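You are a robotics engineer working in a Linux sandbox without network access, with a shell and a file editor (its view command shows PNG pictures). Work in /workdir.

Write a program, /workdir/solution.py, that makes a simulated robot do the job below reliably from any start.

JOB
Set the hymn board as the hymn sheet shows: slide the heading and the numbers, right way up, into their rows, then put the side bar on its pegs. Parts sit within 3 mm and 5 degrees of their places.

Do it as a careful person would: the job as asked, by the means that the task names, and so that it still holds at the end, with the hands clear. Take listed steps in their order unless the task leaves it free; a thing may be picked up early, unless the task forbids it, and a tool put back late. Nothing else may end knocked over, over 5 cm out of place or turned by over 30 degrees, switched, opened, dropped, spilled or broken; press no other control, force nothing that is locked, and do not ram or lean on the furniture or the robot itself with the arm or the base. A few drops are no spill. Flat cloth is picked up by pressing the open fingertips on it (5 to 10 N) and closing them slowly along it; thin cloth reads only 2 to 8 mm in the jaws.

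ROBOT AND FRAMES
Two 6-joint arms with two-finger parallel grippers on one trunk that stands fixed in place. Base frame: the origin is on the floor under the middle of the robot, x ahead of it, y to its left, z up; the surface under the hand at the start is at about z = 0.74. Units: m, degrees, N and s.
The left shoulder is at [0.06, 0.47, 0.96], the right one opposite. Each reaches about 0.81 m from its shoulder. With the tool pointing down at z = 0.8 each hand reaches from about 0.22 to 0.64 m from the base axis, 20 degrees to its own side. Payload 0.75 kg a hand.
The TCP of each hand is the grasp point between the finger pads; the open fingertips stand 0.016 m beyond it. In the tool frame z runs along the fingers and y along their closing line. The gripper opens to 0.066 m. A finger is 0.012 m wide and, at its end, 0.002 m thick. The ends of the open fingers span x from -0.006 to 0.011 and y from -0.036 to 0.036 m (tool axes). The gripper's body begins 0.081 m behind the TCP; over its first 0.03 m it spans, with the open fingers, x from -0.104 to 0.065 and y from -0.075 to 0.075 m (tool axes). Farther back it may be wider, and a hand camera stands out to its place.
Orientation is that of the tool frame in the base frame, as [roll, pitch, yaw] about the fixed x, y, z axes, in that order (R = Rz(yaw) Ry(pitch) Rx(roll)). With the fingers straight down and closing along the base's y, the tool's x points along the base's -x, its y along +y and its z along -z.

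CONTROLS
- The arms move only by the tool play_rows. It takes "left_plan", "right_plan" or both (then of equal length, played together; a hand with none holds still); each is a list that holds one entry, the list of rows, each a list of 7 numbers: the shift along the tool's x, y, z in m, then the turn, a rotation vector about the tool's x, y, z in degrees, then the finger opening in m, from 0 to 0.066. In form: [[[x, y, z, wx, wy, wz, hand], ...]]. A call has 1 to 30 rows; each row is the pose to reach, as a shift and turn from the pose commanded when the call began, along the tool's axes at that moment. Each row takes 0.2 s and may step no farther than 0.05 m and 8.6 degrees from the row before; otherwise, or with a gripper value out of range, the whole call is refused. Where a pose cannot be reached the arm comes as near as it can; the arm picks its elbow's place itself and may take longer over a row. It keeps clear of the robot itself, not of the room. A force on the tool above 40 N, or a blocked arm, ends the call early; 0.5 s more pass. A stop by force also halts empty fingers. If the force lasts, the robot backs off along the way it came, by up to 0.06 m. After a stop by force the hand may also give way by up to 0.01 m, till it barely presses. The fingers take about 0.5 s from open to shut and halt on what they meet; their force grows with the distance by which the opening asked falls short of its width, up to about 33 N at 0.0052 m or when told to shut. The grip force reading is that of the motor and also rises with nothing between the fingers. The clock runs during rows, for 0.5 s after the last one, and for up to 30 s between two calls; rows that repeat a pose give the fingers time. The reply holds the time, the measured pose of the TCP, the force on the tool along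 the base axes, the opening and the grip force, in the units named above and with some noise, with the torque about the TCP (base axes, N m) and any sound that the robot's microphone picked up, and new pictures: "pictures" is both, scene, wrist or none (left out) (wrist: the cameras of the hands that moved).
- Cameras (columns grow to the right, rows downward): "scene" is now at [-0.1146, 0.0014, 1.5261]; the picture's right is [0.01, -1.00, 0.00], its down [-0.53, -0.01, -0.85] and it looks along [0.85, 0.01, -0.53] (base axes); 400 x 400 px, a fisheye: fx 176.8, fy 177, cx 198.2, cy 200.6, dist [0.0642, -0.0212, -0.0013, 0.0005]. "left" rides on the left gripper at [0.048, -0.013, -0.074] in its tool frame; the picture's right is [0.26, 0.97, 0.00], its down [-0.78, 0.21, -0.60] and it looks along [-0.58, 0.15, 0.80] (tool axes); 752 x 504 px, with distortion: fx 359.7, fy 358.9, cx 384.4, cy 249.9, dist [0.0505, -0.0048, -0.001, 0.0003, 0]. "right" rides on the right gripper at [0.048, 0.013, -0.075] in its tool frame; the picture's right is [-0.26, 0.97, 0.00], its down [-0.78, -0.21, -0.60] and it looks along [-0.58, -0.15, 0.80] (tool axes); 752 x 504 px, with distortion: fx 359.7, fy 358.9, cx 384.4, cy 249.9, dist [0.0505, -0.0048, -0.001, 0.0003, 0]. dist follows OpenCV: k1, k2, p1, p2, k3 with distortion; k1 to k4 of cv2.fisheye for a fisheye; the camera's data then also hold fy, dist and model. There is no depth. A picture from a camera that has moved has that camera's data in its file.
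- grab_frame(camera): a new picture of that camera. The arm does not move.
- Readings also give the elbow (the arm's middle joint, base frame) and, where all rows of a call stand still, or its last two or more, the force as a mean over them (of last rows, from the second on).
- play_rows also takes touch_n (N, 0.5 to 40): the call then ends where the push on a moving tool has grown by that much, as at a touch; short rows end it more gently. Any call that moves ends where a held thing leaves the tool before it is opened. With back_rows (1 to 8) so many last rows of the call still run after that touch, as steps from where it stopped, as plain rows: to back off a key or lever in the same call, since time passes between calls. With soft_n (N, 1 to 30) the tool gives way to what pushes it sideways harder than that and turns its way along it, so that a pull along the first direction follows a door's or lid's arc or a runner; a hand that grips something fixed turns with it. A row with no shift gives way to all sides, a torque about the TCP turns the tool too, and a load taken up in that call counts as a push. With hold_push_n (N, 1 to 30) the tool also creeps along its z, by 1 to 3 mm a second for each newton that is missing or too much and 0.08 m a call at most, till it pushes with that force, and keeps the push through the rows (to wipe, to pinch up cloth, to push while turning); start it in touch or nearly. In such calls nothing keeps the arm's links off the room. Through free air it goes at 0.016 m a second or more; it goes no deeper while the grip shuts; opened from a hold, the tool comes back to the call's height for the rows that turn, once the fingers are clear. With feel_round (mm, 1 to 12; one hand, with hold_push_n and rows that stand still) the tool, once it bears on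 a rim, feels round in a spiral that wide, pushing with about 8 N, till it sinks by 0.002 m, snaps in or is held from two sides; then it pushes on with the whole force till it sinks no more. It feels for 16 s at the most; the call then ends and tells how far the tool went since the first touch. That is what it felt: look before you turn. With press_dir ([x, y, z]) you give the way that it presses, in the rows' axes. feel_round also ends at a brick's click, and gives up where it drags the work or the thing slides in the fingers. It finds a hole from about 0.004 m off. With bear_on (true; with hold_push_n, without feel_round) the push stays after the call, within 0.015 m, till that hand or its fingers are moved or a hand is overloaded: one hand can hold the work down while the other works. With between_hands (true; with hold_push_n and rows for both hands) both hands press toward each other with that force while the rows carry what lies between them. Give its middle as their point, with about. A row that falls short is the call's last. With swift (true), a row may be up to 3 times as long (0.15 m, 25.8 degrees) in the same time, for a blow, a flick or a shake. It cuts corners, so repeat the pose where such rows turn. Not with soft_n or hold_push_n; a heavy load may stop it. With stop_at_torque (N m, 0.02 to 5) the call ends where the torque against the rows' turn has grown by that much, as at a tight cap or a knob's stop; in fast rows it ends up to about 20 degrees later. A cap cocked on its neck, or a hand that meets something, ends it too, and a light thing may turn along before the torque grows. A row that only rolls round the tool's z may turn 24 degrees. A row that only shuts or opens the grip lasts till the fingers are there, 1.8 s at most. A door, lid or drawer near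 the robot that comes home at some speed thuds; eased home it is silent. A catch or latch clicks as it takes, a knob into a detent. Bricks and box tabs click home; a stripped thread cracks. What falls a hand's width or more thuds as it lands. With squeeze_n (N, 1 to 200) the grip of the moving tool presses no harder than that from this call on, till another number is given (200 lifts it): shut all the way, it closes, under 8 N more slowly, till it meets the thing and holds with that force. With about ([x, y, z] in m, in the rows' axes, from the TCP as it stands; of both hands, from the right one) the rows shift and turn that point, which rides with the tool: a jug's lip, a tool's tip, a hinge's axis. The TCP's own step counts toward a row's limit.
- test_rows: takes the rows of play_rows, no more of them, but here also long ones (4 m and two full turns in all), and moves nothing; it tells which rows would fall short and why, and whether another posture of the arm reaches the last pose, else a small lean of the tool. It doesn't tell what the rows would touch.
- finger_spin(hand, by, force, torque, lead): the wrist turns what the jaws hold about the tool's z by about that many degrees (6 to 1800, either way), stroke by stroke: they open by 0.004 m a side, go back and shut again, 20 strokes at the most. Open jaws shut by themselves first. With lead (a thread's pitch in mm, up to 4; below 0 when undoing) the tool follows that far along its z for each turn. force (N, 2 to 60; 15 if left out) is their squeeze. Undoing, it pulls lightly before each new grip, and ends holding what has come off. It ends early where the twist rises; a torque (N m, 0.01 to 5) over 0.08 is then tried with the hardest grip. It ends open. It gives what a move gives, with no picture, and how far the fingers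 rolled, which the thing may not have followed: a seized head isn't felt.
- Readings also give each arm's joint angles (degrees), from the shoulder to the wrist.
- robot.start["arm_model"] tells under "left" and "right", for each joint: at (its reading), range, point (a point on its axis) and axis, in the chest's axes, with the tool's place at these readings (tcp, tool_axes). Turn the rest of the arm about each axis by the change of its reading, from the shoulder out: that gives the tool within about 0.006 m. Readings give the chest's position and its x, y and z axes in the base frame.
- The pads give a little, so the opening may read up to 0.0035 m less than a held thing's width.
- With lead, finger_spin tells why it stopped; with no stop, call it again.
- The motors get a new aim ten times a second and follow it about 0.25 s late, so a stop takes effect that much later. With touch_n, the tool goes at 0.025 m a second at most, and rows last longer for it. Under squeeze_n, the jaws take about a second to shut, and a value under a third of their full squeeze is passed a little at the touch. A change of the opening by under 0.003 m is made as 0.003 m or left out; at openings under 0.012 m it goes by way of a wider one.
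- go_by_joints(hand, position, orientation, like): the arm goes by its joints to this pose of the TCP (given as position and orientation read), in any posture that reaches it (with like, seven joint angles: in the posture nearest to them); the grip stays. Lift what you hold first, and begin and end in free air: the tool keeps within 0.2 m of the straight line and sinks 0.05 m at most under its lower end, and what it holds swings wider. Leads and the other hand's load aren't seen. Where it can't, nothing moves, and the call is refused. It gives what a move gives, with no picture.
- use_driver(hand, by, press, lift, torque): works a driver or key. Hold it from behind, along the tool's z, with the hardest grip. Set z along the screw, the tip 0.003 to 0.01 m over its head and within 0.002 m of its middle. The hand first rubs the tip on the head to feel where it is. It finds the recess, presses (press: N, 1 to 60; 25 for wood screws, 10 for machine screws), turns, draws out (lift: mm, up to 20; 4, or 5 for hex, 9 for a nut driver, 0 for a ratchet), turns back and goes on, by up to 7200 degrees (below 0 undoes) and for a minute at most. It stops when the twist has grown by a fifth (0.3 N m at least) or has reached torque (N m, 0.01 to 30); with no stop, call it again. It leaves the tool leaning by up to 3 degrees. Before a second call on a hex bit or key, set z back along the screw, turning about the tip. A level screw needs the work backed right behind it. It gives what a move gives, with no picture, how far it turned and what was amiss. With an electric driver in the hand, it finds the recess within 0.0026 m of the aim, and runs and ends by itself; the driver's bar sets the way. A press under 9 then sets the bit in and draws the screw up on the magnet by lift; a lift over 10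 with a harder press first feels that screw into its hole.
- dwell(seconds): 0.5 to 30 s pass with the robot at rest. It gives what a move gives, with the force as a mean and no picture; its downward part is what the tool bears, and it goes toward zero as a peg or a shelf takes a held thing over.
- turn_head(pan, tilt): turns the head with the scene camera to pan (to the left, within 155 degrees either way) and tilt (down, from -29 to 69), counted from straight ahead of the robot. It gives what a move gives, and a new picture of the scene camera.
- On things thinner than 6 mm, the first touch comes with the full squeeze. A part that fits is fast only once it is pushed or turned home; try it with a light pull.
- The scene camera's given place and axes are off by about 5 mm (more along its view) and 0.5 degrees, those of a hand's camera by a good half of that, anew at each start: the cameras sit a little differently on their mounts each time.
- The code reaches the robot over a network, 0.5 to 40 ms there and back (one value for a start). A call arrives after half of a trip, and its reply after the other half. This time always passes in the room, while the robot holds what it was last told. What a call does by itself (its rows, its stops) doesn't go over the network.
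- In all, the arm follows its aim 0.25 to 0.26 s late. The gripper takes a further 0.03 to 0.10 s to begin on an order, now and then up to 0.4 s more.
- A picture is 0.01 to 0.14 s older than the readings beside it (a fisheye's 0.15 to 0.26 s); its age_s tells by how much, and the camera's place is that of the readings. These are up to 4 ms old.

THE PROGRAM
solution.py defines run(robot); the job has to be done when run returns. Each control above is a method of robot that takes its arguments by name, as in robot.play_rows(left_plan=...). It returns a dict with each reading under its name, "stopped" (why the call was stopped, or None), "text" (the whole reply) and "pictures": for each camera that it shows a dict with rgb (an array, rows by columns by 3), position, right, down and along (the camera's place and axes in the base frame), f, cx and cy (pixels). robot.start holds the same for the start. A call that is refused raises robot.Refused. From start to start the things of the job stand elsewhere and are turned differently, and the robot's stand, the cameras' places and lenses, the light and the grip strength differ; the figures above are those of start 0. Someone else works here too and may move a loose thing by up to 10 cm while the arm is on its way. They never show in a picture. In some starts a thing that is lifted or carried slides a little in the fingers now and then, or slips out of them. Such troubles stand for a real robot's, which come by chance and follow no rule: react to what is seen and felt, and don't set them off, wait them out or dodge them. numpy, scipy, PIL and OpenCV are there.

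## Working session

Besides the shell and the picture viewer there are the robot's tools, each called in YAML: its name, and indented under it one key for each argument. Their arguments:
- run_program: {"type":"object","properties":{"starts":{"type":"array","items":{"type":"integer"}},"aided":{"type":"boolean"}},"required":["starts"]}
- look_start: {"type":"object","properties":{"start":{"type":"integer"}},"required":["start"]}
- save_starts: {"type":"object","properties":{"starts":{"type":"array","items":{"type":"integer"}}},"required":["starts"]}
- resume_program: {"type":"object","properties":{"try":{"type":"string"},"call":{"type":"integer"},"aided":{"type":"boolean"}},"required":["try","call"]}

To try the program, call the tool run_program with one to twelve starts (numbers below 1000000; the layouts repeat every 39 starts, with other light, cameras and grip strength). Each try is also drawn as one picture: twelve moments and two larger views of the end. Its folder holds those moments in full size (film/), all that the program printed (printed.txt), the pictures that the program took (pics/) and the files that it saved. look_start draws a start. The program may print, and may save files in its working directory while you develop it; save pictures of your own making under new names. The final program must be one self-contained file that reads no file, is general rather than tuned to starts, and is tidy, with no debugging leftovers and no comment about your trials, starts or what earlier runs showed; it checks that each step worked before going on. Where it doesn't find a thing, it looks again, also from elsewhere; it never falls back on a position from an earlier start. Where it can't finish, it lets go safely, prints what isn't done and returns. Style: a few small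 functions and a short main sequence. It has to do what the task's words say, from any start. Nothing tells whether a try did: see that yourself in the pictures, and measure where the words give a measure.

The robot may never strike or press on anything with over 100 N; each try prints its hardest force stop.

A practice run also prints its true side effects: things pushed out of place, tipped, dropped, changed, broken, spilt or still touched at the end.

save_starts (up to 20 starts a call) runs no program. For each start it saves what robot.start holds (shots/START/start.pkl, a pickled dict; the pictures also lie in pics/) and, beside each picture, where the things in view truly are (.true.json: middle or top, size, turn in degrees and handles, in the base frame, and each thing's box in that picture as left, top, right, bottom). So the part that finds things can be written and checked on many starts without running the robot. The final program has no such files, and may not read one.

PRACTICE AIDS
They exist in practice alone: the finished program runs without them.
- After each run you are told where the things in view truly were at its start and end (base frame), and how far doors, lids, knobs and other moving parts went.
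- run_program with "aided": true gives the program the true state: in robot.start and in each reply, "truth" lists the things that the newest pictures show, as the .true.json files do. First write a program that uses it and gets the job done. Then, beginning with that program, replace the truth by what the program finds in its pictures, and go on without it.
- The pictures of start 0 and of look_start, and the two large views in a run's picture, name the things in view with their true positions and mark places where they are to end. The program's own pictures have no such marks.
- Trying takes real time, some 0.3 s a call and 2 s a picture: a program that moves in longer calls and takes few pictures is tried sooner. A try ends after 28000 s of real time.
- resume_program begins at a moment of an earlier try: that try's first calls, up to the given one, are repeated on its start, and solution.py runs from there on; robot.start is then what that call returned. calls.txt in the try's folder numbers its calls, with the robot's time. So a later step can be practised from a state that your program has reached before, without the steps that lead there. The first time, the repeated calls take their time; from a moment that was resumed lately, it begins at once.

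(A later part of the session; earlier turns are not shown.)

```bash
cd /workdir && wc -l src/*.py && cat build.sh && cat src/a_head.py src/b_shapes.py src/c_see.py
```

```text
   74 src/a_head.py
  117 src/b_shapes.py
  269 src/c_see.py
  251 src/d_arm.py
  200 src/e_survey.py
  151 src/f_plan.py
  302 src/g_steps.py
   37 src/h_main.py
 1401 total
#!/bin/bash
# usage: build.sh [extra files]
cd /workdir; cat src/[a-z]_*.py "$@" > solution.py; cat src/[a-z]_*.py > lib.py; python3 -c "import ast;ast.parse(open('solution.py').read())"
"""Sets the hymn board from the hymn sheet and closes it with the side bar.

Lengths are in mm and angles in degrees; a pose is a 4 x 4 matrix in the base frame. In the frame
of the board and of every part, x runs to the reader's right, y to the top and z out of the face.
"""
import itertools
from collections import namedtuple

import cv2
import numpy as np
from scipy.optimize import least_squares, linear_sum_assignment
from scipy.spatial.transform import Rotation


class Trouble(Exception):
    """A step did not work."""


# ---------------------------------------------------------------- poses

def shift(x=0.0, y=0.0, z=0.0):
    pose = np.eye(4)
    pose[:3, 3] = x, y, z
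    return pose


def turn(axis, angle):
    i, j = ("xyz".index(axis) + 1) % 3, ("xyz".index(axis) + 2) % 3
    pose = np.eye(4)
    pose[i, i] = pose[j, j] = np.cos(np.radians(angle))
    pose[j, i] = np.sin(np.radians(angle))
    pose[i, j] = -pose[j, i]
    return pose


def twist(six):
    """The pose for a shift and a rotation vector."""
    pose = shift(*six[:3])
    pose[:3, :3] = cv2.Rodrigues(np.radians(np.asarray(six[3:], float)))[0]
    return pose


def untwist(pose):
    return np.r_[pose[:3, 3], Rotation.from_matrix(pose[:3, :3]).as_rotvec(degrees=True)]


def inv(pose):
    return np.linalg.inv(pose)


def apply(pose, points):
    return np.asarray(points, float) @ pose[:3, :3].T + pose[:3, 3]


def unit(vectors):
    return vectors / np.maximum(np.linalg.norm(vectors, axis=-1, keepdims=True), 1e-9)


def yaw_of(pose):
    return np.degrees(np.arctan2(pose[1, 0], pose[0, 0]))


def levelled(pose, z=None):
    return shift(*pose[:2, 3], pose[2, 3] if z is None else z) @ turn("z", yaw_of(pose))


def raised(pose, by):
    return shift(z=by) @ pose


def grid(half, step):
    """Points of the xy plane, so far to each side of the origin."""
    x, y = np.meshgrid(*(step * np.arange(-round(h / step), round(h / step) + 1) for h in half))
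    return np.stack([x, y, 0 * x], -1)


# ---------------------------------------------------------------- shapes

TABLE, FLOOR, RAIL_TOP, LIP_TOP, BOARD_TOP = 740.0, 12.0, 15.0, 18.0, 27.0
PITCH, HOME, LIP_END, EDGE = 61.0, -59.0, 58.0, 108.0
RAILS = -173.7 + PITCH * np.arange(6)
ROWS = (RAILS[:-1] + PITCH / 2)[::-1]
BAR_SEAT = shift(83.5, RAILS.mean(), FLOOR)
PEG_SPAN, GOLD_LINE = 1.5 * PITCH, -17.3
TIP_Z, TIP_X = 16.2, (-1.8, 8.2)
TRUNK_FRONT, TRUNK_TOP = 190.0, 830.0

BACKGROUND, PALE, BROWN, BLACK, GOLD, FINGER = range(6)
COLOURS = np.array([[165, 148, 115], [195, 135, 70], [85, 48, 36], [35, 35, 38], [205, 170, 70], [12, 12, 12]], float)
FACES = np.array([[0, 1, 3, 2], [4, 6, 7, 5], [0, 4, 5, 1], [2, 3, 7, 6], [0, 2, 6, 4], [1, 5, 7, 3]])


def block(x, y, z, top_x=None, top_y=None):
    """The eight corners of a box, whose top may span other ranges than its foot."""
    xs, ys = (x, top_x or x), (y, top_y or y)
    return np.array([[xs[k][i], ys[k][j], z[k]] for i, j, k in itertools.product((0, 1), repeat=3)], float)


class Shape:
    """Convex blocks of known colours, with points along their edges and round marks on their faces."""

    def __init__(self, blocks, step, marks=(), above=-np.inf):
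        self.tones = np.array([tone for tone, _ in blocks])
        self.corners = np.array([corners for _, corners in blocks])
        self.size = np.ptp(self.corners.reshape(-1, 3), axis=0)
        faces = self.corners[:, FACES]
        normals = unit(np.cross(faces[:, :, 2] - faces[:, :, 0], faces[:, :, 3] - faces[:, :, 1]))
        outward = faces.mean(2) - self.corners.mean(1)[:, None]
        self.normals = normals * np.sign((outward * normals).sum(-1))[..., None]
        self.offsets = (self.normals * faces.mean(2)).sum(-1)
        rows = []
        for number, corners in enumerate(self.corners):
            for a, b in itertools.combinations(range(8), 2):
                sides = [self.normals[number, f] for f in range(6) if a in FACES[f] and b in FACES[f]]
                count = round(np.linalg.norm(corners[b] - corners[a]) / step) if len(sides) == 2 else 0
                rows += [np.r_[corners[a] + (corners[b] - corners[a]) * (k + 0.5) / count,
                               unit(corners[b] - corners[a]), sides[0], sides[1], number] for k in range(count)]
        rows = np.array([row for row in rows if row[2] > above]).reshape(-1, 13)
        self.points, self.tangents, self.side_a, self.side_b = np.split(rows[:, :12], 4, axis=1)
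        self.owner = rows[:, 12].astype(int)
        self.marks = np.array(marks, float).reshape(-1, 11)

    def cast(self, eye, rays):
        """For each ray: how far along it the first block lies (in ray lengths), and which that is."""
        slope = np.einsum("bfk,rk->rbf", self.normals, rays)
        depth = (self.offsets - self.normals @ eye) / np.where(np.abs(slope) < 1e-9, 1e-9, slope)
        enter, leave = np.where(slope < 0, depth, -1e9).max(2), np.where(slope >= 0, depth, 1e9).min(2)
        enter = np.where((enter < leave) & (leave > 0), enter, np.inf)
        return enter.min(1), enter.argmin(1)

    def top_view(self, step):
        """Its colours from above, with a margin of table: columns along its x, rows along its y."""
        points, eye = grid(np.abs(self.corners).max((0, 1))[:2] + 10, step), np.array([0, 0, 1e4])
        depth, number = self.cast(eye, points.reshape(-1, 3) - eye)
        colours = COLOURS[np.where(np.isinf(depth), BACKGROUND, self.tones[number])]
        return colours.reshape(points.shape).astype(np.float32)


def mark(outline, z, inside, outside, step):
    """Edge points of a flat mark, given counter-clockwise: place, tangent, outward normal, colours."""
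    rows = []
    for a, b in zip(np.array(outline, float), np.roll(outline, -1, axis=0)):
        count, (dx, dy) = max(1, round(np.linalg.norm(b - a) / step)), unit(b - a)
        rows += [[*(a + (b - a) * (k + 0.5) / count), z, dx, dy, 0, dy, -dx, 0, inside, outside] for k in range(count)]
    return rows


def board_shape(filled=()):
    """The board with the cards that are set in it: for each row its y and the range of x that they fill."""
    low, high = RAILS[0] - 4, RAILS[-1] + 4
    gable = block((-EDGE, EDGE), (high, 177.5), (0, FLOOR))
    gable[[2, 3, 6, 7], 0] *= 0.001
    blocks = [(PALE, block((-EDGE, EDGE), (low, high), (0, FLOOR))), (PALE, gable),
              (BROWN, block((-EDGE, HOME), (low, high), (FLOOR, BOARD_TOP - 0.5)))]
    for y in RAILS:
        blocks += [(BROWN, block((HOME, EDGE - 0.5), (y - 3.9, y + 3.9), (FLOOR, FLOOR + 1.8))),
                   (BROWN, block((HOME, EDGE - 0.5), (y - 3.9, y + 3.9), (FLOOR + 1.8, RAIL_TOP), top_y=(y - 2.7, y + 2.7))),
                   (BROWN, block((HOME, LIP_END), (max(y - 7, low), min(y + 7, high)), (RAIL_TOP + 0.5, LIP_TOP)))]
    blocks += [(BLACK, block(span, (y - 26.5, y + 26.5), (FLOOR, RAIL_TOP))) for y, span in filled]
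    return Shape(blocks, 3.0)


def card_shape(width):
    gold = [(x * width / 4, GOLD_LINE + y * 1.4) for x, y in ((-1, -1), (1, -1), (1, 1), (-1, 1))]
    return Shape([(BLACK, block((-width / 2, width / 2), (-26, 26), (0, 3)))], 1.5, mark(gold, 3, GOLD, BLACK, 1.0))


def bar_shape():
    blocks = [(BROWN, block((-24.5, 24.5), (-156.5, 156.5), (3.5, 15)))]
    blocks += [(BROWN, block((-24.5, 24.5), (y - 25, y + 25), (0, 3.5))) for y in ROWS - BAR_SEAT[1, 3]]
    ring = 3.5 * np.array([[np.cos(a), np.sin(a)] for a in np.linspace(0, 2 * np.pi, 16, endpoint=False)])
    return Shape(blocks, 2.0, [row for y in (-PEG_SPAN, PEG_SPAN) for row in mark(ring + [0, y], 15, FINGER, BROWN, 1.5)])


def finger_pair(opening, spans):
    """The blocks of both fingers; each span is given for the finger on the tool's +y side."""
    blocks = [block(*span) + [0, opening / 2, 0] for span in spans]
    return [(FINGER, corners * [1, side, 1]) for corners in blocks for side in (1, -1)]


def fingertips(opening):
    return Shape(finger_pair(opening, [((-12.1, 14.3), (2.9, 14.8), (-13.8, TIP_Z), TIP_X, (0.2, 1.95))]), 1.0, above=-13)


def finger_cover(opening):
    """Blocks that hold the whole fingers, to tell what they hide from the hand's camera."""
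    return Shape(finger_pair(opening, [((-31, 25), (3, 38), (-62, TIP_Z + 1), (-2.6, 9), (-0.5, 2.6)),
                                       ((-31, 29), (3, 50), (-70, -30), (-20, 24), (3, 42))]), 500.0)


BOARD, NUMBER, HEADING, BAR = board_shape(), card_shape(38), card_shape(114), bar_shape()


# ---------------------------------------------------------------- pictures

# How far a guess may be off: along its x, y, z and about them.
LOOSE, ROUGH, NEAR, CLOSE = (15, 15, 15, 6, 6, 5), (10, 10, 8, 3, 3, 3), (4, 4, 3, 3, 3, 3), (3, 3, 1.5, 0.5, 0.5, 1)


def camera_pose(picture):
    pose = shift(*np.array(picture["position"]) * 1000)
    axes = np.array([picture["right"], picture["down"], picture["along"]]).T
    pose[:3, :3] = Rotation.from_matrix(axes).as_matrix()
    return pose


class Shot:
    """A picture, the pose of its camera and the things that are known to stand in its view."""

    def __init__(self, picture, pose, cover=()):
        self.lens, self.pose, self.cover = picture, pose, list(cover)
        self.image = cv2.GaussianBlur(picture["rgb"].astype(np.float32), (0, 0), 0.6)

    def project(self, points):
        local, lens = apply(inv(self.pose), points), self.lens
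        x, y = np.moveaxis(local[..., :2] / np.maximum(local[..., 2:], 1e-3), -1, 0)
        square = x * x + y * y
        if lens["model"] == "fisheye":
            angle = np.arctan(np.sqrt(square))
            scale = angle * np.polyval([*lens["dist"][::-1], 1], angle ** 2) / np.sqrt(square + 1e-12)
            x, y = x * scale, y * scale
        else:
            k1, k2, p1, p2, k3 = lens["dist"]
            square = np.minimum(square, 3.0)
            scale = np.polyval([k3, k2, k1, 1], square)
            x, y = (x * scale + 2 * p1 * x * y + p2 * (square + 2 * x * x),
                    y * scale + 2 * p2 * x * y + p1 * (square + 2 * y * y))
        return np.stack([lens["f"] * x + lens["cx"], lens["fy"] * y + lens["cy"]], -1)

    def in_view(self, points, cover=()):
        """Which points lie in the picture with nothing known in front of them."""
        pixels = self.project(points)
        seen = ((pixels > 4) & (pixels < np.array(self.image.shape[1::-1]) - 5)).all(-1)
        for shape, pose in self.cover + list(cover):
            eye = apply(inv(pose), self.pose[:3, 3])
            seen[seen] = shape.cast(eye, apply(inv(pose), points[seen]) - eye)[0] > 1
        return seen

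    def sample(self, pixels):
        pixels = pixels.astype(np.float32)
        return cv2.remap(self.image, pixels[..., 0], pixels[..., 1], cv2.INTER_LINEAR)

    def flat_view(self, plane, half, step):
        """The picture on the xy plane of a pose: columns along its x, rows along its y."""
        return self.sample(self.project(apply(plane, grid(half, step))))


def visible_edges(shot, shape, pose, cover):
    """The shape's edge points that should show: place, normal in the picture, colour contrast (zero if unknown)."""
    eye = apply(inv(pose), shot.pose[:3, 3])
    rays = shape.points - eye
    rim = np.flatnonzero(((shape.side_a * rays).sum(1) < 0) != ((shape.side_b * rays).sum(1) < 0))
    rim = rim[shot.in_view(apply(pose, shape.points[rim]))]
    outward = unit(np.cross(shape.tangents[rim], rays[rim]))
    outward *= np.sign((outward * (shape.side_a + shape.side_b)[rim]).sum(1))[:, None]
    pixel = outward * np.linalg.norm(rays[rim], axis=1, keepdims=True) / shot.lens["f"]
    hits = [shape.cast(eye, rays[rim] + pixel * across) for across in (-2, -0.2, 0.2, 2)]
    tones = [np.where(np.isinf(depth), BACKGROUND, shape.tones[number]) for depth, number in hits]
    clear = (hits[1][1] == shape.owner[rim]) & (tones[0] == tones[1]) & (tones[1] != tones[2]) & (tones[2] == tones[3])
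    rows = np.c_[shape.points[rim], shape.tangents[rim], outward, tones[1], tones[2]][clear]
    rows = np.r_[rows, shape.marks]
    for across in (-0.8, 0.8):
        rows = rows[shot.in_view(apply(pose, rows[:, :3] + across * rows[:, 6:9]), cover)]
    here, ahead, outside = (shot.project(apply(pose, rows[:, :3] + 0.1 * by)) for by in (0, rows[:, 3:6], rows[:, 6:9]))
    normals = unit(ahead - here)[:, ::-1] * [1, -1]
    normals *= np.sign((normals * (outside - here)).sum(1))[:, None]
    inner, outer = rows[:, 9:].astype(int).T
    known = (inner != BROWN) | (outer != BACKGROUND)
    return rows[:, :3], normals, unit(COLOURS[outer] - COLOURS[inner]) * known[:, None]


def seek_edges(shot, pixels, normals, contrast, reach):
    """How far along each normal the picture shows an edge of that contrast, and whether it shows one."""
    steps = np.arange(-reach - 1, reach + 1.1, 0.5)
    lines = pixels[:, None] + steps[:, None] * normals[:, None]
    colours = sum(shot.sample(lines + along * normals[:, None, ::-1] * [1, -1]) for along in (-1.5, 0, 1.5)) / 3
    change, steps = (colours[:, 3:] - colours[:, :-3]) / 1.5, steps[:-3] + 0.75
    rise = np.where(contrast.any(1)[:, None], (change * contrast[:, None]).sum(-1), np.linalg.norm(change, axis=-1))
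    best = np.clip((rise * np.exp(-0.5 * (steps / reach) ** 2)).argmax(1), 1, len(steps) - 2)
    before, peak, after = (rise[np.arange(len(rise)), best + k] for k in (-1, 0, 1))
    found = (peak >= np.maximum(before, after)) & (peak > 4)
    return steps[best] + 0.25 * (before - after) / np.minimum(before - 2 * peak + after, -1e-6), found


class Fit:
    """A shape laid onto the edges of a picture, starting from a guess that is good to about `doubt`.

    pose: where it lies. share: the part of its visible edges that the picture bears out.
    weight: the information matrix of the pose, for a twist in the shape's own frame.
    """

    def __init__(self, shot, shape, guess, doubt, reach, cover=(), offset=(0, 0, 0)):
        self.pose, self.share, self.count, self.weight = guess @ shift(*offset), 0.0, 0, np.zeros((6, 6))
        prior = np.diag(1.0 / np.square(doubt))
        for reach in np.r_[np.geomspace(reach, 2.5, 2 + round(reach / 5)), 2.5]:
            points, normals, contrast = visible_edges(shot, shape, self.pose, cover)
            if len(points) < 20:
                self.share, self.count = 0.0, 0
                return

            def across(pose):
                return (shot.project(apply(pose, points)) * normals).sum(1)

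            gap, found = seek_edges(shot, shot.project(apply(self.pose, points)), normals, contrast, reach)
            edges = across(self.pose) + gap
            slopes = np.stack([across(self.pose @ twist(0.01 * e)) - across(self.pose) for e in np.eye(6)], 1) / 0.01
            for scale in (reach / 2, reach / 3, reach / 4, reach / 5):
                miss = edges - across(self.pose)
                trust = found / (1 + (miss / scale) ** 2) ** 1.5 / (scale ** 2 * 4)
                self.weight = slopes.T @ (slopes * trust[:, None])
                pull = slopes.T @ (trust * miss) - prior @ untwist(inv(guess) @ self.pose)
                self.pose = self.pose @ twist(np.linalg.solve(self.weight + prior, pull))
            good = found & (np.abs(edges - across(self.pose)) < 1.0)
            self.share, self.count = good.mean(), good.sum()


def fit_round(shot, shape, guess, doubt, spread, enough, cover=()):
    """The best of the fits that start ever farther from the guess, until one has `enough` for its share."""
    fits = []
    for offset in sorted(grid((spread, spread), 5.0).reshape(-1, 3), key=np.linalg.norm):
        fits.append(Fit(shot, shape, guess, doubt, 14, cover, offset))
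        if fits[-1].share > enough:
            break
    return max(fits, key=lambda fit: fit.count * fit.share)


def likely_places(shot, shape, guess, spread, swing, wrong, step=3.0):
    """Level poses within `spread` and `swing` of the guess, those first that look most like the shape."""
    model, plane = cv2.GaussianBlur(shape.top_view(step), (0, 0), 1.0), raised(guess, RAIL_TOP)
    half = [spread + np.hypot(*model.shape[:2]) * step / 2] * 2
    view, points = shot.flat_view(plane, half, step), apply(plane, grid(half, step))
    seen = shot.in_view(points.reshape(-1, 3)).reshape(view.shape[:2])
    view[~seen] = view[seen].mean(0) if seen.any() else 0
    view, places = cv2.GaussianBlur(view, (0, 0), 0.8), []
    for angle in np.arange(-swing, swing + 1, 3.0):
        turned = cv2.warpAffine(view, cv2.getRotationMatrix2D([len(view) // 2] * 2, angle, 1), view.shape[:2])
        score = cv2.matchTemplate(turned, model, cv2.TM_CCOEFF_NORMED)
        offsets = grid((np.array(score.shape[::-1]) // 2) * step, step)
        score[np.linalg.norm(offsets, axis=-1) > spread] = -1
        peaks = (score == cv2.dilate(score, np.ones((9, 9)))) & (score > 0.15)
        places += [(value, guess @ turn("z", angle) @ shift(*at)) for value, at in zip(score[peaks], offsets[peaks])]
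    distinct = []
    for _, pose in sorted((place for place in places if not wrong(place[1])), key=lambda place: -place[0])[:60]:
        if all(np.linalg.norm(untwist(inv(other) @ pose)) > 15 for other in distinct):
            distinct.append(pose)
    return distinct


def gold_lines(shot, plane, half, step=0.7):
    """The thin gold lines on a dark ground in a plane: a frame along each, and its length."""
    view, points = shot.flat_view(plane, half, step), grid(half, step)[..., :2]
    disc = cv2.getStructuringElement(cv2.MORPH_ELLIPSE, (11, 11))
    red, green, blue = np.moveaxis(view, -1, 0)
    yellow = cv2.morphologyEx(np.minimum(red, green) - blue, cv2.MORPH_TOPHAT, disc)
    gold = ((yellow > np.maximum(0.5 * cv2.dilate(yellow, disc), 0.22 * green + 4)) & (green > 0.68 * red)
            & (cv2.morphologyEx(green.copy(), cv2.MORPH_OPEN, disc) < 0.7 * green))
    _, labels, boxes, _ = cv2.connectedComponentsWithStats(gold.astype(np.uint8))
    lines = []
    for number in np.flatnonzero(boxes[1:, 4] > 12) + 1:
        blob = points[labels == number]
        spread, axes = np.linalg.eigh(np.cov(blob.T))
        width, length = np.sqrt(12 * np.abs(spread))
        if 6 < length < 75 and width < min(5.5, length / 2.5):
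            angle = np.degrees(np.arctan(axes[1, 1] / (axes[0, 1] + 1e-9)))
            lines.append((plane @ shift(*blob.mean(0)) @ turn("z", angle), length))
    return lines


def read_face(shot, pose):
    """The white digit on a card as a unit vector, set to a standard place, size and slant."""
    white = shot.flat_view(pose @ shift(0, 4, 3), (16, 19), 0.5).min(-1)
    white = white - np.percentile(white, 25)
    brightest = np.maximum(cv2.dilate(white, np.ones((9, 9))), 0.5 * np.percentile(white, 98))
    _, labels, boxes, _ = cv2.connectedComponentsWithStats((white > 0.5 * brightest).astype(np.uint8))
    ink = (labels == np.argmax(np.r_[0, boxes[1:, 4]])).astype(np.float32)
    where = np.argwhere(ink)
    slant = np.linalg.cholesky(np.cov(where.T, bias=True) + np.eye(2))
    rows, columns = np.moveaxis(grid((2.4, 2.4), 0.1)[..., 1::-1] @ slant.T + where.mean(0), -1, 0).astype(np.float32)
    face = cv2.GaussianBlur(cv2.remap(ink, columns, rows, cv2.INTER_LINEAR), (0, 0), 1.5).ravel()
    return unit(face - face.mean())


class Part:
    """A card or the side bar and where it was seen last. A card is also known by what is printed on it."""

    def __init__(self, shape, pose, shot=None):
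        self.shape, self.pose, self.printing, self.learnt, self.missed = shape, pose, shape, 0.8, None
        self.face = read_face(shot, pose) if shape is NUMBER else None
        if shot:
            self.learn(shot)

    def alike(self, other):
        return self.face @ other.face > 0.9

    def shows_at(self, shot, pose):
        return self.face is None or self.face @ read_face(shot, pose) > 0.86

    def learn(self, shot):
        """Notes the edges of the print, which show alike on any ground, unlike the card's dark outline."""
        face, half = self.pose @ shift(z=3), self.shape.size[:2] / 2 - 3
        green = cv2.GaussianBlur(shot.flat_view(face, half, 0.25)[..., 1], (0, 0), 1.0)
        slope = np.stack(np.gradient(green)[::-1] + (0 * green,), -1)
        slope *= 1000 / np.linalg.norm(slope, axis=-1).max()
        edge = cv2.Canny(*(slope[..., k].astype(np.int16) for k in (0, 1)), 250, 350, L2gradient=True) > 0
        points, darker = grid(half, 0.25)[edge][::3] + [0, 0, 3], -unit(slope[edge][::3])
        marks = np.c_[points, np.cross([0, 0, 1], darker), darker, np.tile([GOLD, BLACK], (len(points), 1))]
        self.printing = Shape([(BLACK, self.shape.corners[0])], np.inf, marks[shot.in_view(apply(self.pose, points))])

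    def fit(self, shot, guess, doubt, spread, cover=()):
        """The fits of the print and of the outline; the part may be nearer or farther than it seems at first."""
        first = fit_round(shot, self.printing, guess, doubt, spread, 0.85, cover)
        outline = Fit(shot, self.shape, first.pose if first.share > 0.5 else guess, doubt, 12, cover)
        ray = unit(outline.pose[:3, 3] - shot.pose[:3, 3])
        fits = [Fit(shot, self.printing, shift(*depth * ray) @ outline.pose, doubt, 7, cover) for depth in (0, -5, 5, 10)]
        return max([first] + fits, key=lambda fit: fit.count), outline


def card_guesses(shot, near, shape):
    """Poses for cards of this shape on the gold lines round a point of the table."""
    return [line @ turn("z", angle) @ shift(0, -GOLD_LINE, -3)
            for line, length in gold_lines(shot, shift(*near[:2], TABLE + RAIL_TOP), (280, 280))
            if 0.7 < length / (shape.size[0] / 2) < 1.3 for angle in (0, 180)]


def bar_guesses(shot, near):
    """Poses for the side bar on pairs of dark spots in brown wood that lie about as far apart as its holes."""
    plane, eye = shift(*near[:2], TABLE + RAIL_TOP), shot.pose[:3, 3]
    view = shot.flat_view(plane, (260, 260), 1.0)
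    around = cv2.morphologyEx(view, cv2.MORPH_CLOSE, cv2.getStructuringElement(cv2.MORPH_ELLIPSE, (15, 15)))
    dark = (view[..., 0] < 0.55 * around[..., 0]) & (around[..., 0] > 1.25 * around[..., 1])
    _, _, boxes, middles = cv2.connectedComponentsWithStats(dark.astype(np.uint8))
    spots = [apply(plane, [*middle - 260, 0]) for box, middle in zip(boxes, middles) if box[4] > 15 and max(box[2:4]) < 14]
    pairs = [(a, b, 2 * PEG_SPAN / np.linalg.norm(b - a)) for a, b in itertools.combinations(spots, 2)]
    return [shift(*eye + scale * ((a + b) / 2 - eye)) @ turn("z", np.degrees(np.arctan2(*(b - a)[1::-1])) - 90)
            @ shift(z=-BAR.size[2]) for a, b, scale in pairs if 0.82 < scale < 1.06]


def spot_cards(shot, near, shape):
    """The cards of this shape that lie level, free and in full view."""
    fits = [Fit(shot, shape, guess, LOOSE, 8) for guess in card_guesses(shot, near, shape)]
    face = grid(shape.size[:2] / 2 - 4, 2).reshape(-1, 3) + [0, 0, 3]
    return [Part(shape, fit.pose, shot) for fit in fits if fit.share > 0.83 and fit.pose[2, 2] > 0.99
            and shot.in_view(apply(fit.pose, face)).mean() > (0.97 if shape is NUMBER else 0.8)]


def read_tiles(shot, plane):
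    """The digits in the sheet's picture of the board, in reading order; none unless all of them show."""
    lines = [(inv(plane) @ line, length) for line, length in gold_lines(shot, plane, (300, 140))]
    lines = [(line, length) for line, length in lines if abs(yaw_of(line)) < 25]
    usual = np.median([length for _, length in lines] or [0])
    spots = np.array([line[:3, 3] for line, length in lines if 0.65 < length / usual < 1.5])
    if len(spots) != 3 * (len(ROWS) - 1):
        return []
    slope = np.tan(np.radians(np.median([yaw_of(line) for line, _ in lines])))
    rows = spots[np.argsort(slope * spots[:, 0] - spots[:, 1])].reshape(-1, 3, 3)
    rows = np.array([row[np.argsort(row[:, 0])] for row in rows])
    tiles = np.tile(np.eye(4), (len(spots), 1, 1))
    for column, vectors in ((0, np.gradient(rows, axis=1) / 39), (1, np.gradient(rows, axis=0) / -PITCH), (3, rows)):
        tiles[:, :3, column] = vectors.reshape(-1, 3)
    return [read_face(shot, plane @ tile @ shift(0, -GOLD_LINE, -3)) for tile in tiles]
```

```bash
cd /workdir && cat src/d_arm.py src/e_survey.py
```

```text
# ---------------------------------------------------------------- arms

UPPER_ARM, FOREARM, HAND, ELBOW_SET = np.hypot(60, 300), 300.0, 200.0, np.degrees(np.arctan2(60, 300))
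DOWN = turn("x", 180)


def joint_frames(side, q):
    frames = [shift(60, 470 * side, 960) @ turn("z", -side * q[0])]
    for link in (turn("y", q[1]), shift(60, 0, 300) @ turn("y", q[2] - 90), turn("x", -side * q[3]),
                 shift(FOREARM) @ turn("y", q[4]), turn("x", -side * q[5]), shift(HAND) @ turn("y", 90)):
        frames.append(frames[-1] @ link)
    return frames


def forward(side, q):
    return joint_frames(side, q)[-1]


def inverse(side, pose):
    """The joint angles for a tool pose; beyond reach, those of the stretched arm."""
    wrist = apply(pose, [0, 0, -HAND]) - [60, 470 * side, 960]
    bend = np.arccos(min(1.0, (wrist @ wrist - UPPER_ARM ** 2 - FOREARM ** 2) / (2 * UPPER_ARM * FOREARM)))
    shoulder = (np.arctan2(np.hypot(*wrist[:2]), wrist[2])
                - np.arctan2(FOREARM * np.sin(bend), UPPER_ARM + FOREARM * np.cos(bend)))
    q = np.degrees([-side * np.arctan2(wrist[1], wrist[0]), shoulder, bend]) + [0, -ELBOW_SET, ELBOW_SET]
    rest = turn("y", 90 - q[1] - q[2]) @ turn("z", side * q[0]) @ pose @ turn("y", -90)
    roll, pitch, spin = np.degrees([np.arctan2(rest[1, 0], -rest[2, 0]), np.arccos(np.clip(rest[0, 0], -1, 1)),
                                    np.arctan2(rest[0, 1], rest[0, 2])])
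    return np.r_[q, -side * roll, pitch, -side * spin]


def gravity_load(side, q):
    """About how much the arm's own weight twists each joint, in N m."""
    frames = joint_frames(side, q)
    masses = [(1, apply(frames[1], [20, 0, 180]), 0.8), (2, apply(frames[2], [190, 0, 0]), 0.75),
              (5, apply(frames[6], [-10, 0, -100]), 0.8)]
    axes = [-side * frames[0][:3, 2], frames[1][:3, 1], frames[2][:3, 1],
            -side * frames[3][:3, 0], frames[4][:3, 1], -side * frames[5][:3, 0]]
    return np.array([sum(np.cross(at - frames[j][:3, 3], [0, 0, -0.00981 * kg]) @ axes[j]
                         for link, at, kg in masses if link >= j) for j in range(6)])


def tool_angles(pose):
    return Rotation.from_matrix((pose @ DOWN)[:3, :3]).as_euler("ZYX", degrees=True)


def hand_pose(heading, lean):
    """A tool at the origin whose camera side faces `heading` and whose fingers lean that way by `lean`."""
    return turn("z", heading) @ turn("y", -lean) @ DOWN


def grip_on(heading, lean, x=0.0, y=0.0, z=0.0):
    """A tool whose fingertips stand over (x, y) with their lowest edge at height z."""
    hand = hand_pose(heading, lean)
    tips = apply(hand, [[TIP_X[0], 0, TIP_Z], [TIP_X[1], 0, TIP_Z]])
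    middle = tips[0] + np.clip(0.5 - lean / 100, 0.15, 0.85) * (tips[1] - tips[0])
    return shift(x - middle[0], y - middle[1], z - tips[:, 2].min()) @ hand


class Arm:
    """One arm. It makes up for sag and friction in its joints and for the errors of their readings."""

    SAG = np.array([0, 0.155, 0.14, 0.15, 0.15, 0])
    FRICTION = np.array([0.15, 0.15, 0.1, 0.15, 0.15, 0.18])
    LOAD_FRICTION = np.array([0, 0.085, 0.08, 0.05, 0.05, 0])
    BULK = np.array([[x, y, z] for x in (-104, 65) for y in (-30, 30) for z in (-81, -111)]
                    + [[0, 75, -81], [0, -75, -81], [0, 58, -55], [0, -58, -55], [-22, 0, -45], [22, 0, -45]])

    def __init__(self, robot, name):
        self.robot, self.name, self.side = robot, name, 1 if name == "left" else -1
        self.error, self.drift, self.asked, self.fence = np.zeros(6), np.zeros(6), 66.0, np.inf
        self.note(robot.start)
        self.stated_mount = inv(forward(self.side, self.q)) @ camera_pose(robot.start["pictures"][name])
        self.mount, self.base, self.command, self.other = self.stated_mount, np.eye(4), None, None
        self.park = shift(330, 480 * self.side, 980) @ hand_pose(60 * self.side, 0)

    def note(self, reply):
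        pose = shift(*np.array(reply[self.name + "_position"]) * 1000)
        pose[:3, :3] = Rotation.from_euler("xyz", reply[self.name + "_orientation"], degrees=True).as_matrix()
        self.q, self.opening = inverse(self.side, pose), reply[self.name + "_grip_width"] * 1000
        self.force = np.array(reply[self.name + "_contact_force"])

    @property
    def pose(self):
        return self.tool(self.q)

    def wrist(self, pose):
        """Where the wrist lies for a tool pose, counted from the shoulder."""
        return apply(pose, [0, 0, -HAND]) - apply(self.base, [60, 470 * self.side, 960])

    def tool(self, q):
        return self.base @ forward(self.side, q + self.error)

    def joints(self, pose):
        return inverse(self.side, inv(self.base) @ pose) - self.error

    def strain(self, *poses):
        """How near the worst of the poses comes to the joints' limits or to what stands about; endless if too near."""
        worst = 0.0
        for pose in poses:
            q, (x, y, z) = self.joints(pose), apply(pose, self.BULK).T
            joints = (65 - q[2]) / 40, (44 - q[2]) / 8, np.max((np.abs(q[2:] - [80, 0, 68, 0]) - [60, 58, 43, 156]) / 4)
            room = np.max([np.minimum(TRUNK_FRONT - x, TRUNK_TOP - z) + 10, TABLE + BOARD_TOP + 15 - z]) / 4
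            aside = np.max(np.minimum(self.side * y - self.fence, 870 - z)) / 10
            worst = max(worst, *joints, room, aside)
        return worst if worst < 3 else np.inf

    def lead(self, q, way):
        """How far the command must lie ahead of each joint that moves the given way (-1, 0 or 1)."""
        load = gravity_load(self.side, q)
        return self.drift - self.SAG * load + way * (self.FRICTION + self.LOAD_FRICTION * np.abs(load))

    def sync(self):
        """Gives the arm its own place, with the elbow bent, as an absolute command from which later rows count."""
        q = np.where(np.arange(6) == 2, np.maximum(self.q, 30), self.q)
        q[1] -= (q[2] - self.q[2]) / 2
        self.command = forward(self.side, q + self.lead(q, 0))
        angles = Rotation.from_matrix(self.command[:3, :3]).as_euler("xyz", degrees=True)
        try:
            self.note(self.robot.go_by_joints(hand=self.name, position=(self.command[:3, 3] / 1000).tolist(),
                                              orientation=angles.tolist(), like=np.insert(q, 2, 0).tolist()))
        except self.robot.Refused as refusal:
            print("the arm stays as it is:", refusal)

    def play(self, commands, **options):
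        """Sends joint commands as rows, with more rows in between where a step would be too long."""
        way = [self.command]
        for q in commands:
            last, step = way[-1], untwist(inv(way[-1]) @ forward(self.side, q))
            parts = 1 + int(max(np.linalg.norm(step[:3]) / 48, np.linalg.norm(step[3:]) / 8.3))
            way += [last @ twist(step * (k + 1) / parts) for k in range(parts)]
        for first in range(1, len(way), 30):
            poses = way[first:first + 30]
            rows = [[*(untwist(inv(self.command) @ pose) / [1000, 1000, 1000, 1, 1, 1]).tolist(), self.asked / 1000]
                    for pose in poses]
            try:
                reply = self.robot.play_rows(**{self.name + "_plan": [rows]}, pictures="none", **options)
            except self.robot.Refused as refusal:
                raise Trouble(f"the {self.name} arm's move was refused: {refusal}")
            self.command = poses[-1]
            self.note(reply)
            if reply["stopped"]:
                self.sync()
                self.other.sync()
                raise Trouble(f"the {self.name} arm was stopped: {reply['stopped']}")

    def follow(self, path):
        """Moves through joint angles, one set a row; returns the way that each joint went last."""
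        commands, way = [], np.zeros(6)
        for before, q, after in zip([self.q] + path, path, path[1:] + path[-1:]):
            way = np.where(np.abs(after - before) > 0.02, np.sign(after - before), way)
            commands.append(q + self.lead(q, way))
        self.play(commands + commands[-1:])
        return way

    def in_reach(self, pose, reach):
        """The pose, drawn toward the shoulder if its wrist lies farther from that than `reach`."""
        wrist = self.wrist(pose)
        return shift(*unit(wrist[:2]) * min(0, np.sqrt(reach ** 2 - wrist[2] ** 2) - np.hypot(*wrist[:2]))) @ pose

    def line(self, start, end, speed):
        """Joint angles along a smoothly timed move. The wrist turns the way its range allows, upright if it is empty."""
        angles, goal = tool_angles(start), tool_angles(end)
        spin = self.joints(end) - self.joints(start)
        goal[0] += 360 * round((self.side * (spin[5] - spin[0]) - goal[0] + angles[0]) / 360)
        travel, upright = end[:3, 3] - start[:3, 3], self.asked > 0 and abs(goal[0] - angles[0]) > 60
        reach = max(595, *(np.linalg.norm(self.wrist(pose)) for pose in (start, end)))
        count = int(max(np.linalg.norm(travel) / speed * 5, np.linalg.norm(goal - angles) / 4.5, 2)) + 1
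        path = []
        for part in (1 - np.cos(np.pi * np.arange(1, count + 1) / count)) / 2:
            yaw, *tilt = angles + part * (goal - angles)
            pitch, roll = np.array(tilt) * (1 - upright * np.sin(np.pi * part))
            pose = shift(*start[:3, 3] + part * travel) @ turn("z", yaw) @ turn("y", pitch) @ turn("x", roll) @ DOWN
            path.append(self.joints(self.in_reach(pose, min(reach, 604))))
        return path

    def slide(self, *poses, speed=30):
        """Moves through poses that may touch the work, or lie a little inside it."""
        corners = (self.pose,) + poses
        return self.follow([q for start, end in zip(corners, corners[1:]) for q in self.line(start, end, speed)])

    def move(self, *poses, speed=110):
        """Moves through free air, checks the arrival and learns how far the joints trail their commands."""
        for _ in range(2):
            start, way = self.q, self.slide(*poses, speed=speed)
            miss = self.joints(poses[-1]) - self.q
            if np.linalg.norm(poses[-1][:3, 3] - self.pose[:3, 3]) < 12 and np.abs(miss).max() < 4:
                self.drift += 0.15 * (way * (self.q - start) > 0.5) * np.clip(miss, -0.5, 0.5)
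                return
            self.sync()
            poses = poses[-1:]
        raise Trouble(f"the {self.name} arm did not get where it was sent")

    def shove(self, goal):
        """Slides a load along the table, sending the command on by as much as the soft joints leave the hand behind."""
        beyond = np.zeros(2)
        for _ in range(3):
            self.slide(shift(*beyond) @ goal, speed=35)
            lag = goal[:2, 3] - self.pose[:2, 3]
            note("  lag", goal[:3, 3] - self.pose[:3, 3], self.force)
            if np.linalg.norm(lag) < 5:
                return
            beyond = np.clip(beyond + lag, -32, 32)

    def travel(self, goal):
        """Goes up, across and down to a pose."""
        start, goal = self.pose, self.in_reach(goal, 601)
        if np.linalg.norm(untwist(inv(start) @ goal)) < 8:
            return
        level, corners = np.clip(max(start[2, 3], goal[2, 3]), 816, 880), []
        if np.linalg.norm(goal[:2, 3] - start[:2, 3]) > 20 or np.linalg.norm(untwist(inv(start) @ goal)[3:]) > 10:
            corners = [self.in_reach(raised(pose, level - pose[2, 3]), 601) for pose in (start, goal) if pose[2, 3] < level - 2]
        self.move(*corners, goal, speed=150)

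    def settle(self, pose, within, frame, points=((3, 0, TIP_Z),), tries=20):
        """Nudges points of the tool to where `pose` has them, within so many mm along the axes of `frame`.

        The joints stick and slip, so each nudge moves as few of them as will do.
        """
        def miss_at(q):
            now = self.tool(q)
            return np.r_[np.ravel((apply(pose, points) - apply(now, points)) @ frame[:3, :3] / within),
                         untwist(inv(now) @ pose)[3:] / 0.7]

        for _ in range(tries):
            miss = miss_at(self.q)
            if np.abs(miss).max() < 1 or np.linalg.norm((pose - self.pose)[:3, 3]) > 12:
                break
            slopes = np.stack([miss - miss_at(self.q + 0.1 * e) for e in np.eye(6)], 1) / 0.1
            choices = [np.linalg.lstsq(slopes * used, miss, rcond=None)[0] * used
                       for used in itertools.product((0, 1), repeat=6) if any(used)]
            nudge = min(choices, key=lambda c: np.sum((miss - slopes @ c) ** 2) + 0.35 * np.count_nonzero(c))
            way, command, rest = np.sign(nudge), inverse(self.side, self.command), self.q + self.lead(self.q, 0)
            play = self.lead(self.q, 1) - self.lead(self.q, 0)
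            slack = np.clip(way * (command - rest), 0.9 * play, play + 0.5)
            goal = rest + way * (slack + np.clip(np.abs(nudge), 0.06, 1.5))
            before = self.q
            self.play([(command + goal) / 2, goal, goal])
            trace("nudge", self.name, before, nudge, command - rest, goal - rest, self.q - before, self.asked)
        return np.abs(miss_at(self.q)).max() < 1

    def grip(self, opening, **options):
        self.asked = opening
        self.play([inverse(self.side, self.command)] * 4, **options)

    def look(self):
        picture = self.robot.grab_frame(camera=self.name)["pictures"][self.name]
        self.q = inverse(self.side, camera_pose(picture) @ inv(self.stated_mount))
        return Shot(picture, self.pose @ self.mount, [(finger_cover(self.opening), self.pose)])


# ---------------------------------------------------------------- survey

TOP_VIEWS = (0, 25), (20, 25), (-20, 25), (170, 0), (150, -15), (135, -30)
TEST_VIEWS = ((0, 20, 200), (40, 0, 180), (150, -20, 200), (80, -5, 170), (-20, 30, 160), (-80, 15, 200),
              (-25, 5, 230), (115, -25, 200), (185, -30, 190), (140, 0, 190), (-100, 30, 170))


class Scene:
    """The arms, where the board is and was at first, and the cards that are set in it."""

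    def __init__(self, robot):
        self.robot, self.arms = robot, [Arm(robot, "left"), Arm(robot, "right")]
        self.arms[0].other, self.arms[1].other = self.arms[::-1]
        self.board = self.origin = None
        self.filled, self.last, self.model = {}, {}, BOARD

    def go(self, arm, pose):
        """Brings one hand to a pose, with the other one out of the way."""
        arm.other.travel(arm.other.park)
        arm.travel(pose)

    def suggestions(self, shape, swing):
        """Places within reach where the head's camera seems to show the shape, as the head looks about."""
        for pan in (0, 25, -25):
            for arm in self.arms:
                arm.travel(arm.park)
            self.robot.turn_head(pan=pan, tilt=50)
            self.robot.dwell(seconds=0.5)
            picture = self.robot.grab_frame(camera="scene")["pictures"]["scene"]
            places = likely_places(Shot(picture, camera_pose(picture)), shape, shift(480, 0, TABLE), 680, swing,
                                   lambda pose: not 240 < pose[0, 3] < 740)
            yield from places[:3]

    def hover(self, point, distance, views=TOP_VIEWS):
        """Brings a hand's camera to look at a point, and gives that arm, if any can do so."""
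        for (heading, lean), arm in itertools.product(views, sorted(self.arms, key=lambda arm: -arm.side * point[1])):
            pose = view_pose(arm, point, heading * arm.side, lean, distance)
            if np.isfinite(arm.strain(pose)):
                arm.asked = 66
                self.go(arm, pose)
                return arm

    def view(self, point, distance=280, views=TOP_VIEWS):
        arm = self.hover(point, distance, views)
        return arm and arm.look()

    def views_round(self, *points):
        """Pictures of these points of the table, then of places ever farther round them."""
        for radius, count in ((0, 1), (90, 4), (190, 8)):
            for k, point in itertools.product(range(count), points):
                near = apply(shift(*point[:2], TABLE + FLOOR) @ turn("z", 360 * k / count), [radius, 0, 0])
                shot = self.view(near) if near[0] > 230 else None
                if shot:
                    yield shot, near


def view_pose(arm, point, heading, lean, distance):
    """The tool pose from which the camera has `point` in the clear part of its picture."""
    hand = hand_pose(heading, lean)
    return shift(*point - apply(hand @ arm.stated_mount, distance * unit(np.array([0, -0.2, 1])))) @ hand


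def best_fit(shot, shape, guess, spread, swing, wrong=lambda pose: False):
    """The best fit at the likely places round a guess, or a row farther, if any has enough of an outline."""
    def best_of(poses):
        fits = [fit for fit in (Fit(shot, shape, pose, ROUGH, 20) for pose in poses) if fit.count > 100]
        return max((fit for fit in fits if not wrong(fit.pose)), key=lambda fit: fit.share * fit.count, default=None)

    guesses = [guess] + likely_places(shot, shape, guess, spread, swing, wrong)[:4]
    if shape is BAR:
        guesses += [pose @ turn("y", roll) for pose in bar_guesses(shot, guess[:3, 3]) for roll in (0, -15, 15)]
    best = best_of(guesses)
    return best_of(best.pose @ shift(0, y) for y in (0, -PITCH, PITCH)) if best and spread > PITCH else best


def solve_errors(arm, sightings, board):
    """Joint errors and camera mount that put the board in one level place in all pictures."""
    doubt = np.r_[0.5, 0.5, 0.5, 1.5, 1.5, 1.5, 0.3, 0.3, 0.3, 0.2, 0.2, 0.2, 100, 100, 0.5, 30]

    def misfit(x):
        place = board @ twist([*x[12:15], 0, 0, x[15]])
        misses = [root @ untwist(inv(forward(arm.side, q + x[:6]) @ arm.mount @ twist(x[6:12]) @ seen) @ place)
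                  for q, seen, root in sightings]
        return np.r_[np.ravel(misses), x / doubt]

    best = least_squares(misfit, np.r_[arm.error, np.zeros(10)], loss="soft_l1", x_scale=np.minimum(doubt, 2))
    note("solve", best.x, np.abs(best.fun).max())
    return best.x[:6], arm.mount @ twist(best.x[6:12]), levelled(board @ twist([*best.x[12:15], 0, 0, best.x[15]]), TABLE)


def calibrate(scene, arm, board):
    """Learns a hand's camera mount from its fingertips, and its joint errors from views of the board."""
    sightings, tips_seen, aim = [], 0.0, board[:3, 3] + [-90, 50 * arm.side, RAIL_TOP]
    for heading, lean, distance in TEST_VIEWS:
        pose = view_pose(arm, aim, heading * arm.side, lean, distance)
        if len(sightings) == 6 or np.isinf(arm.strain(pose)):
            continue
        scene.go(arm, pose)
        shot = arm.look()
        tips = Fit(Shot(shot.lens, arm.stated_mount), fingertips(arm.opening), np.eye(4), (4, 3, 4, 0.25, 0.25, 0.25), 25)
        if tips.share > tips_seen:
            tips_seen, arm.mount = tips.share, inv(tips.pose) @ arm.stated_mount
        shot.pose = arm.pose @ arm.mount
        fit = best_fit(shot, BOARD, board, 30 if sightings else 90, 9)
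        note("calib", arm.name, heading, lean, "tips", tips.share, untwist(tips.pose), "board", *([fit.share, fit.count, fit.pose] if fit else []))
        if fit and fit.share > 0.55:
            spread = np.linalg.inv(fit.weight + 1e-6 * np.eye(6)) + np.diag([0.3, 0.3, 0.3, 0.08, 0.08, 0.08]) ** 2
            sightings.append((arm.q, inv(shot.pose) @ fit.pose, np.linalg.cholesky(np.linalg.inv(spread)).T))
            arm.error, mount, board = solve_errors(arm, sightings, levelled(fit.pose, TABLE))
    if len(sightings) < 3:
        raise Trouble(f"the {arm.name} hand does not see the board")
    arm.mount = mount
    return board


def meet_board(scene):
    """Finds the board, calibrates both arms on it and makes them agree on where it is."""
    for guess in scene.suggestions(BOARD, 180):
        try:
            left, right = scene.arms
            scene.board = scene.origin = calibrate(scene, left, guess)
            right.base = scene.board @ inv(calibrate(scene, right, scene.board))
            note("board", scene.board, right.base)
            if np.linalg.norm(apply(right.base, scene.board[:3, 3]) - scene.board[:3, 3]) < 40:
                return
            right.base = np.eye(4)
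        except Trouble as trouble:
            print(trouble)
    raise Trouble("the board was not found")


def collect_cards(scene):
    """Looks to both sides of the board until it has seen a heading and enough numbers."""
    cards = []
    for shot, near in scene.views_round(*(scene.board[:3, 3] + [0, 240 * side, 0] for side in (1, -1))):
        for card in spot_cards(shot, near, HEADING) + spot_cards(shot, near, NUMBER):
            if all(np.linalg.norm(card.pose[:2, 3] - other.pose[:2, 3]) > 25 for other in cards):
                cards.append(card)
                note("card", card.shape.size[0], card.pose)
        headings, numbers = ([card for card in cards if card.shape is shape] for shape in (HEADING, NUMBER))
        if headings and len(numbers) >= 3 * (len(ROWS) - 1):
            return headings[0], numbers
    raise Trouble("some of the cards were not found")


def read_sheet(scene, numbers):
    """Reads the sheet behind the board; gives a sample card for each of its digits, in reading order."""
    for aside, distance in ((-110, 300), (-170, 300), (-50, 300), (-110, 380), (30, 340), (-240, 340)):
        plane = shift(*scene.board[:2, 3] + [255, aside], TABLE + 110) @ turn("z", -90) @ turn("x", 70)
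        shot = scene.view(plane[:3, 3], distance, ((180, -45), (165, -45), (150, -45), (180, -35), (150, -35)))
        tiles = read_tiles(shot, plane) if shot else []
        note("tiles", len(tiles))
        if tiles:
            likeness = np.array(tiles) @ np.array([card.face for card in numbers]).T
            slots, chosen = linear_sum_assignment(-likeness)
            note("likeness", likeness[slots, chosen], chosen, likeness.max(1) - likeness[slots, chosen])
            if likeness[slots, chosen].min() > 0.9:
                return [numbers[k] for k in chosen]
    raise Trouble("the hymn sheet could not be read")


def find_again(scene, shape, last, wrong=lambda pose: False, cover=()):
    """Finds the board or the bar: near where it was seen last, else wherever the head's camera suggests."""
    bar = shape is BAR
    guesses = itertools.chain([] if last is None else [levelled(last, np.clip(last[2, 3], TABLE, TABLE + FLOOR * bar))], scene.suggestions(shape, 90 if bar else 180))
    for guess in itertools.filterfalse(wrong, guesses):
        for shot in filter(None, (scene.view(guess[:3, 3] + [0, 0, RAIL_TOP], distance) for distance in (280, 340))):
            shot.cover += cover
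            fit = best_fit(shot, shape, guess, 110, 45 if bar else 15, wrong)
            note("find", guess, *([fit.share, fit.count, fit.pose] if fit else []))
            if fit and fit.share > (0.65 if bar else 0.5):
                return fit.pose
    raise Trouble(f"the {'side bar' if bar else 'board'} was not found")


def find_bar(scene, last):
    """The side bar, which is not to be mistaken for the bar that is fixed to the board."""
    fixed = scene.board @ shift(-BAR_SEAT[0, 3], BAR_SEAT[1, 3])
    pose = find_again(scene, BAR, last, lambda pose: np.all(np.abs(inv(fixed) @ pose)[:2, 3] < (25, 160)))
    return pose @ turn("z", 0 if pose[:3, 0] @ scene.board[:3, 0] > 0 else 180)


def find_card(scene, card):
    """A loose card like this one, as near as may be to where that was seen last."""
    def is_set(pose):
        x, y, z = (inv(scene.board) @ pose)[:3, 3]
        return z < LIP_TOP and any(abs(y - row) < 6 and HOME < x < span[1] - 10 for row, span in scene.filled.items())

    def distance(pose):
        return np.linalg.norm(pose[:2, 3] - card.pose[:2, 3])

    for tries, (shot, near) in enumerate(scene.views_round(card.pose[:3, 3])):
        fits = [card.fit(shot, guess, LOOSE, 0)[0] for guess in card_guesses(shot, near, card.shape)]
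        note("twins", *(x for fit in fits if fit.share > 0.5 for x in (fit.share, fit.pose)))
        twins = [fit.pose for fit in fits if fit.share > 0.65 and not is_set(fit.pose) and card.shows_at(shot, fit.pose)]
        if any(distance(pose) < 115 + 60 * tries for pose in twins):
            return min(twins, key=distance)
    raise Trouble("a card was not found again")
```

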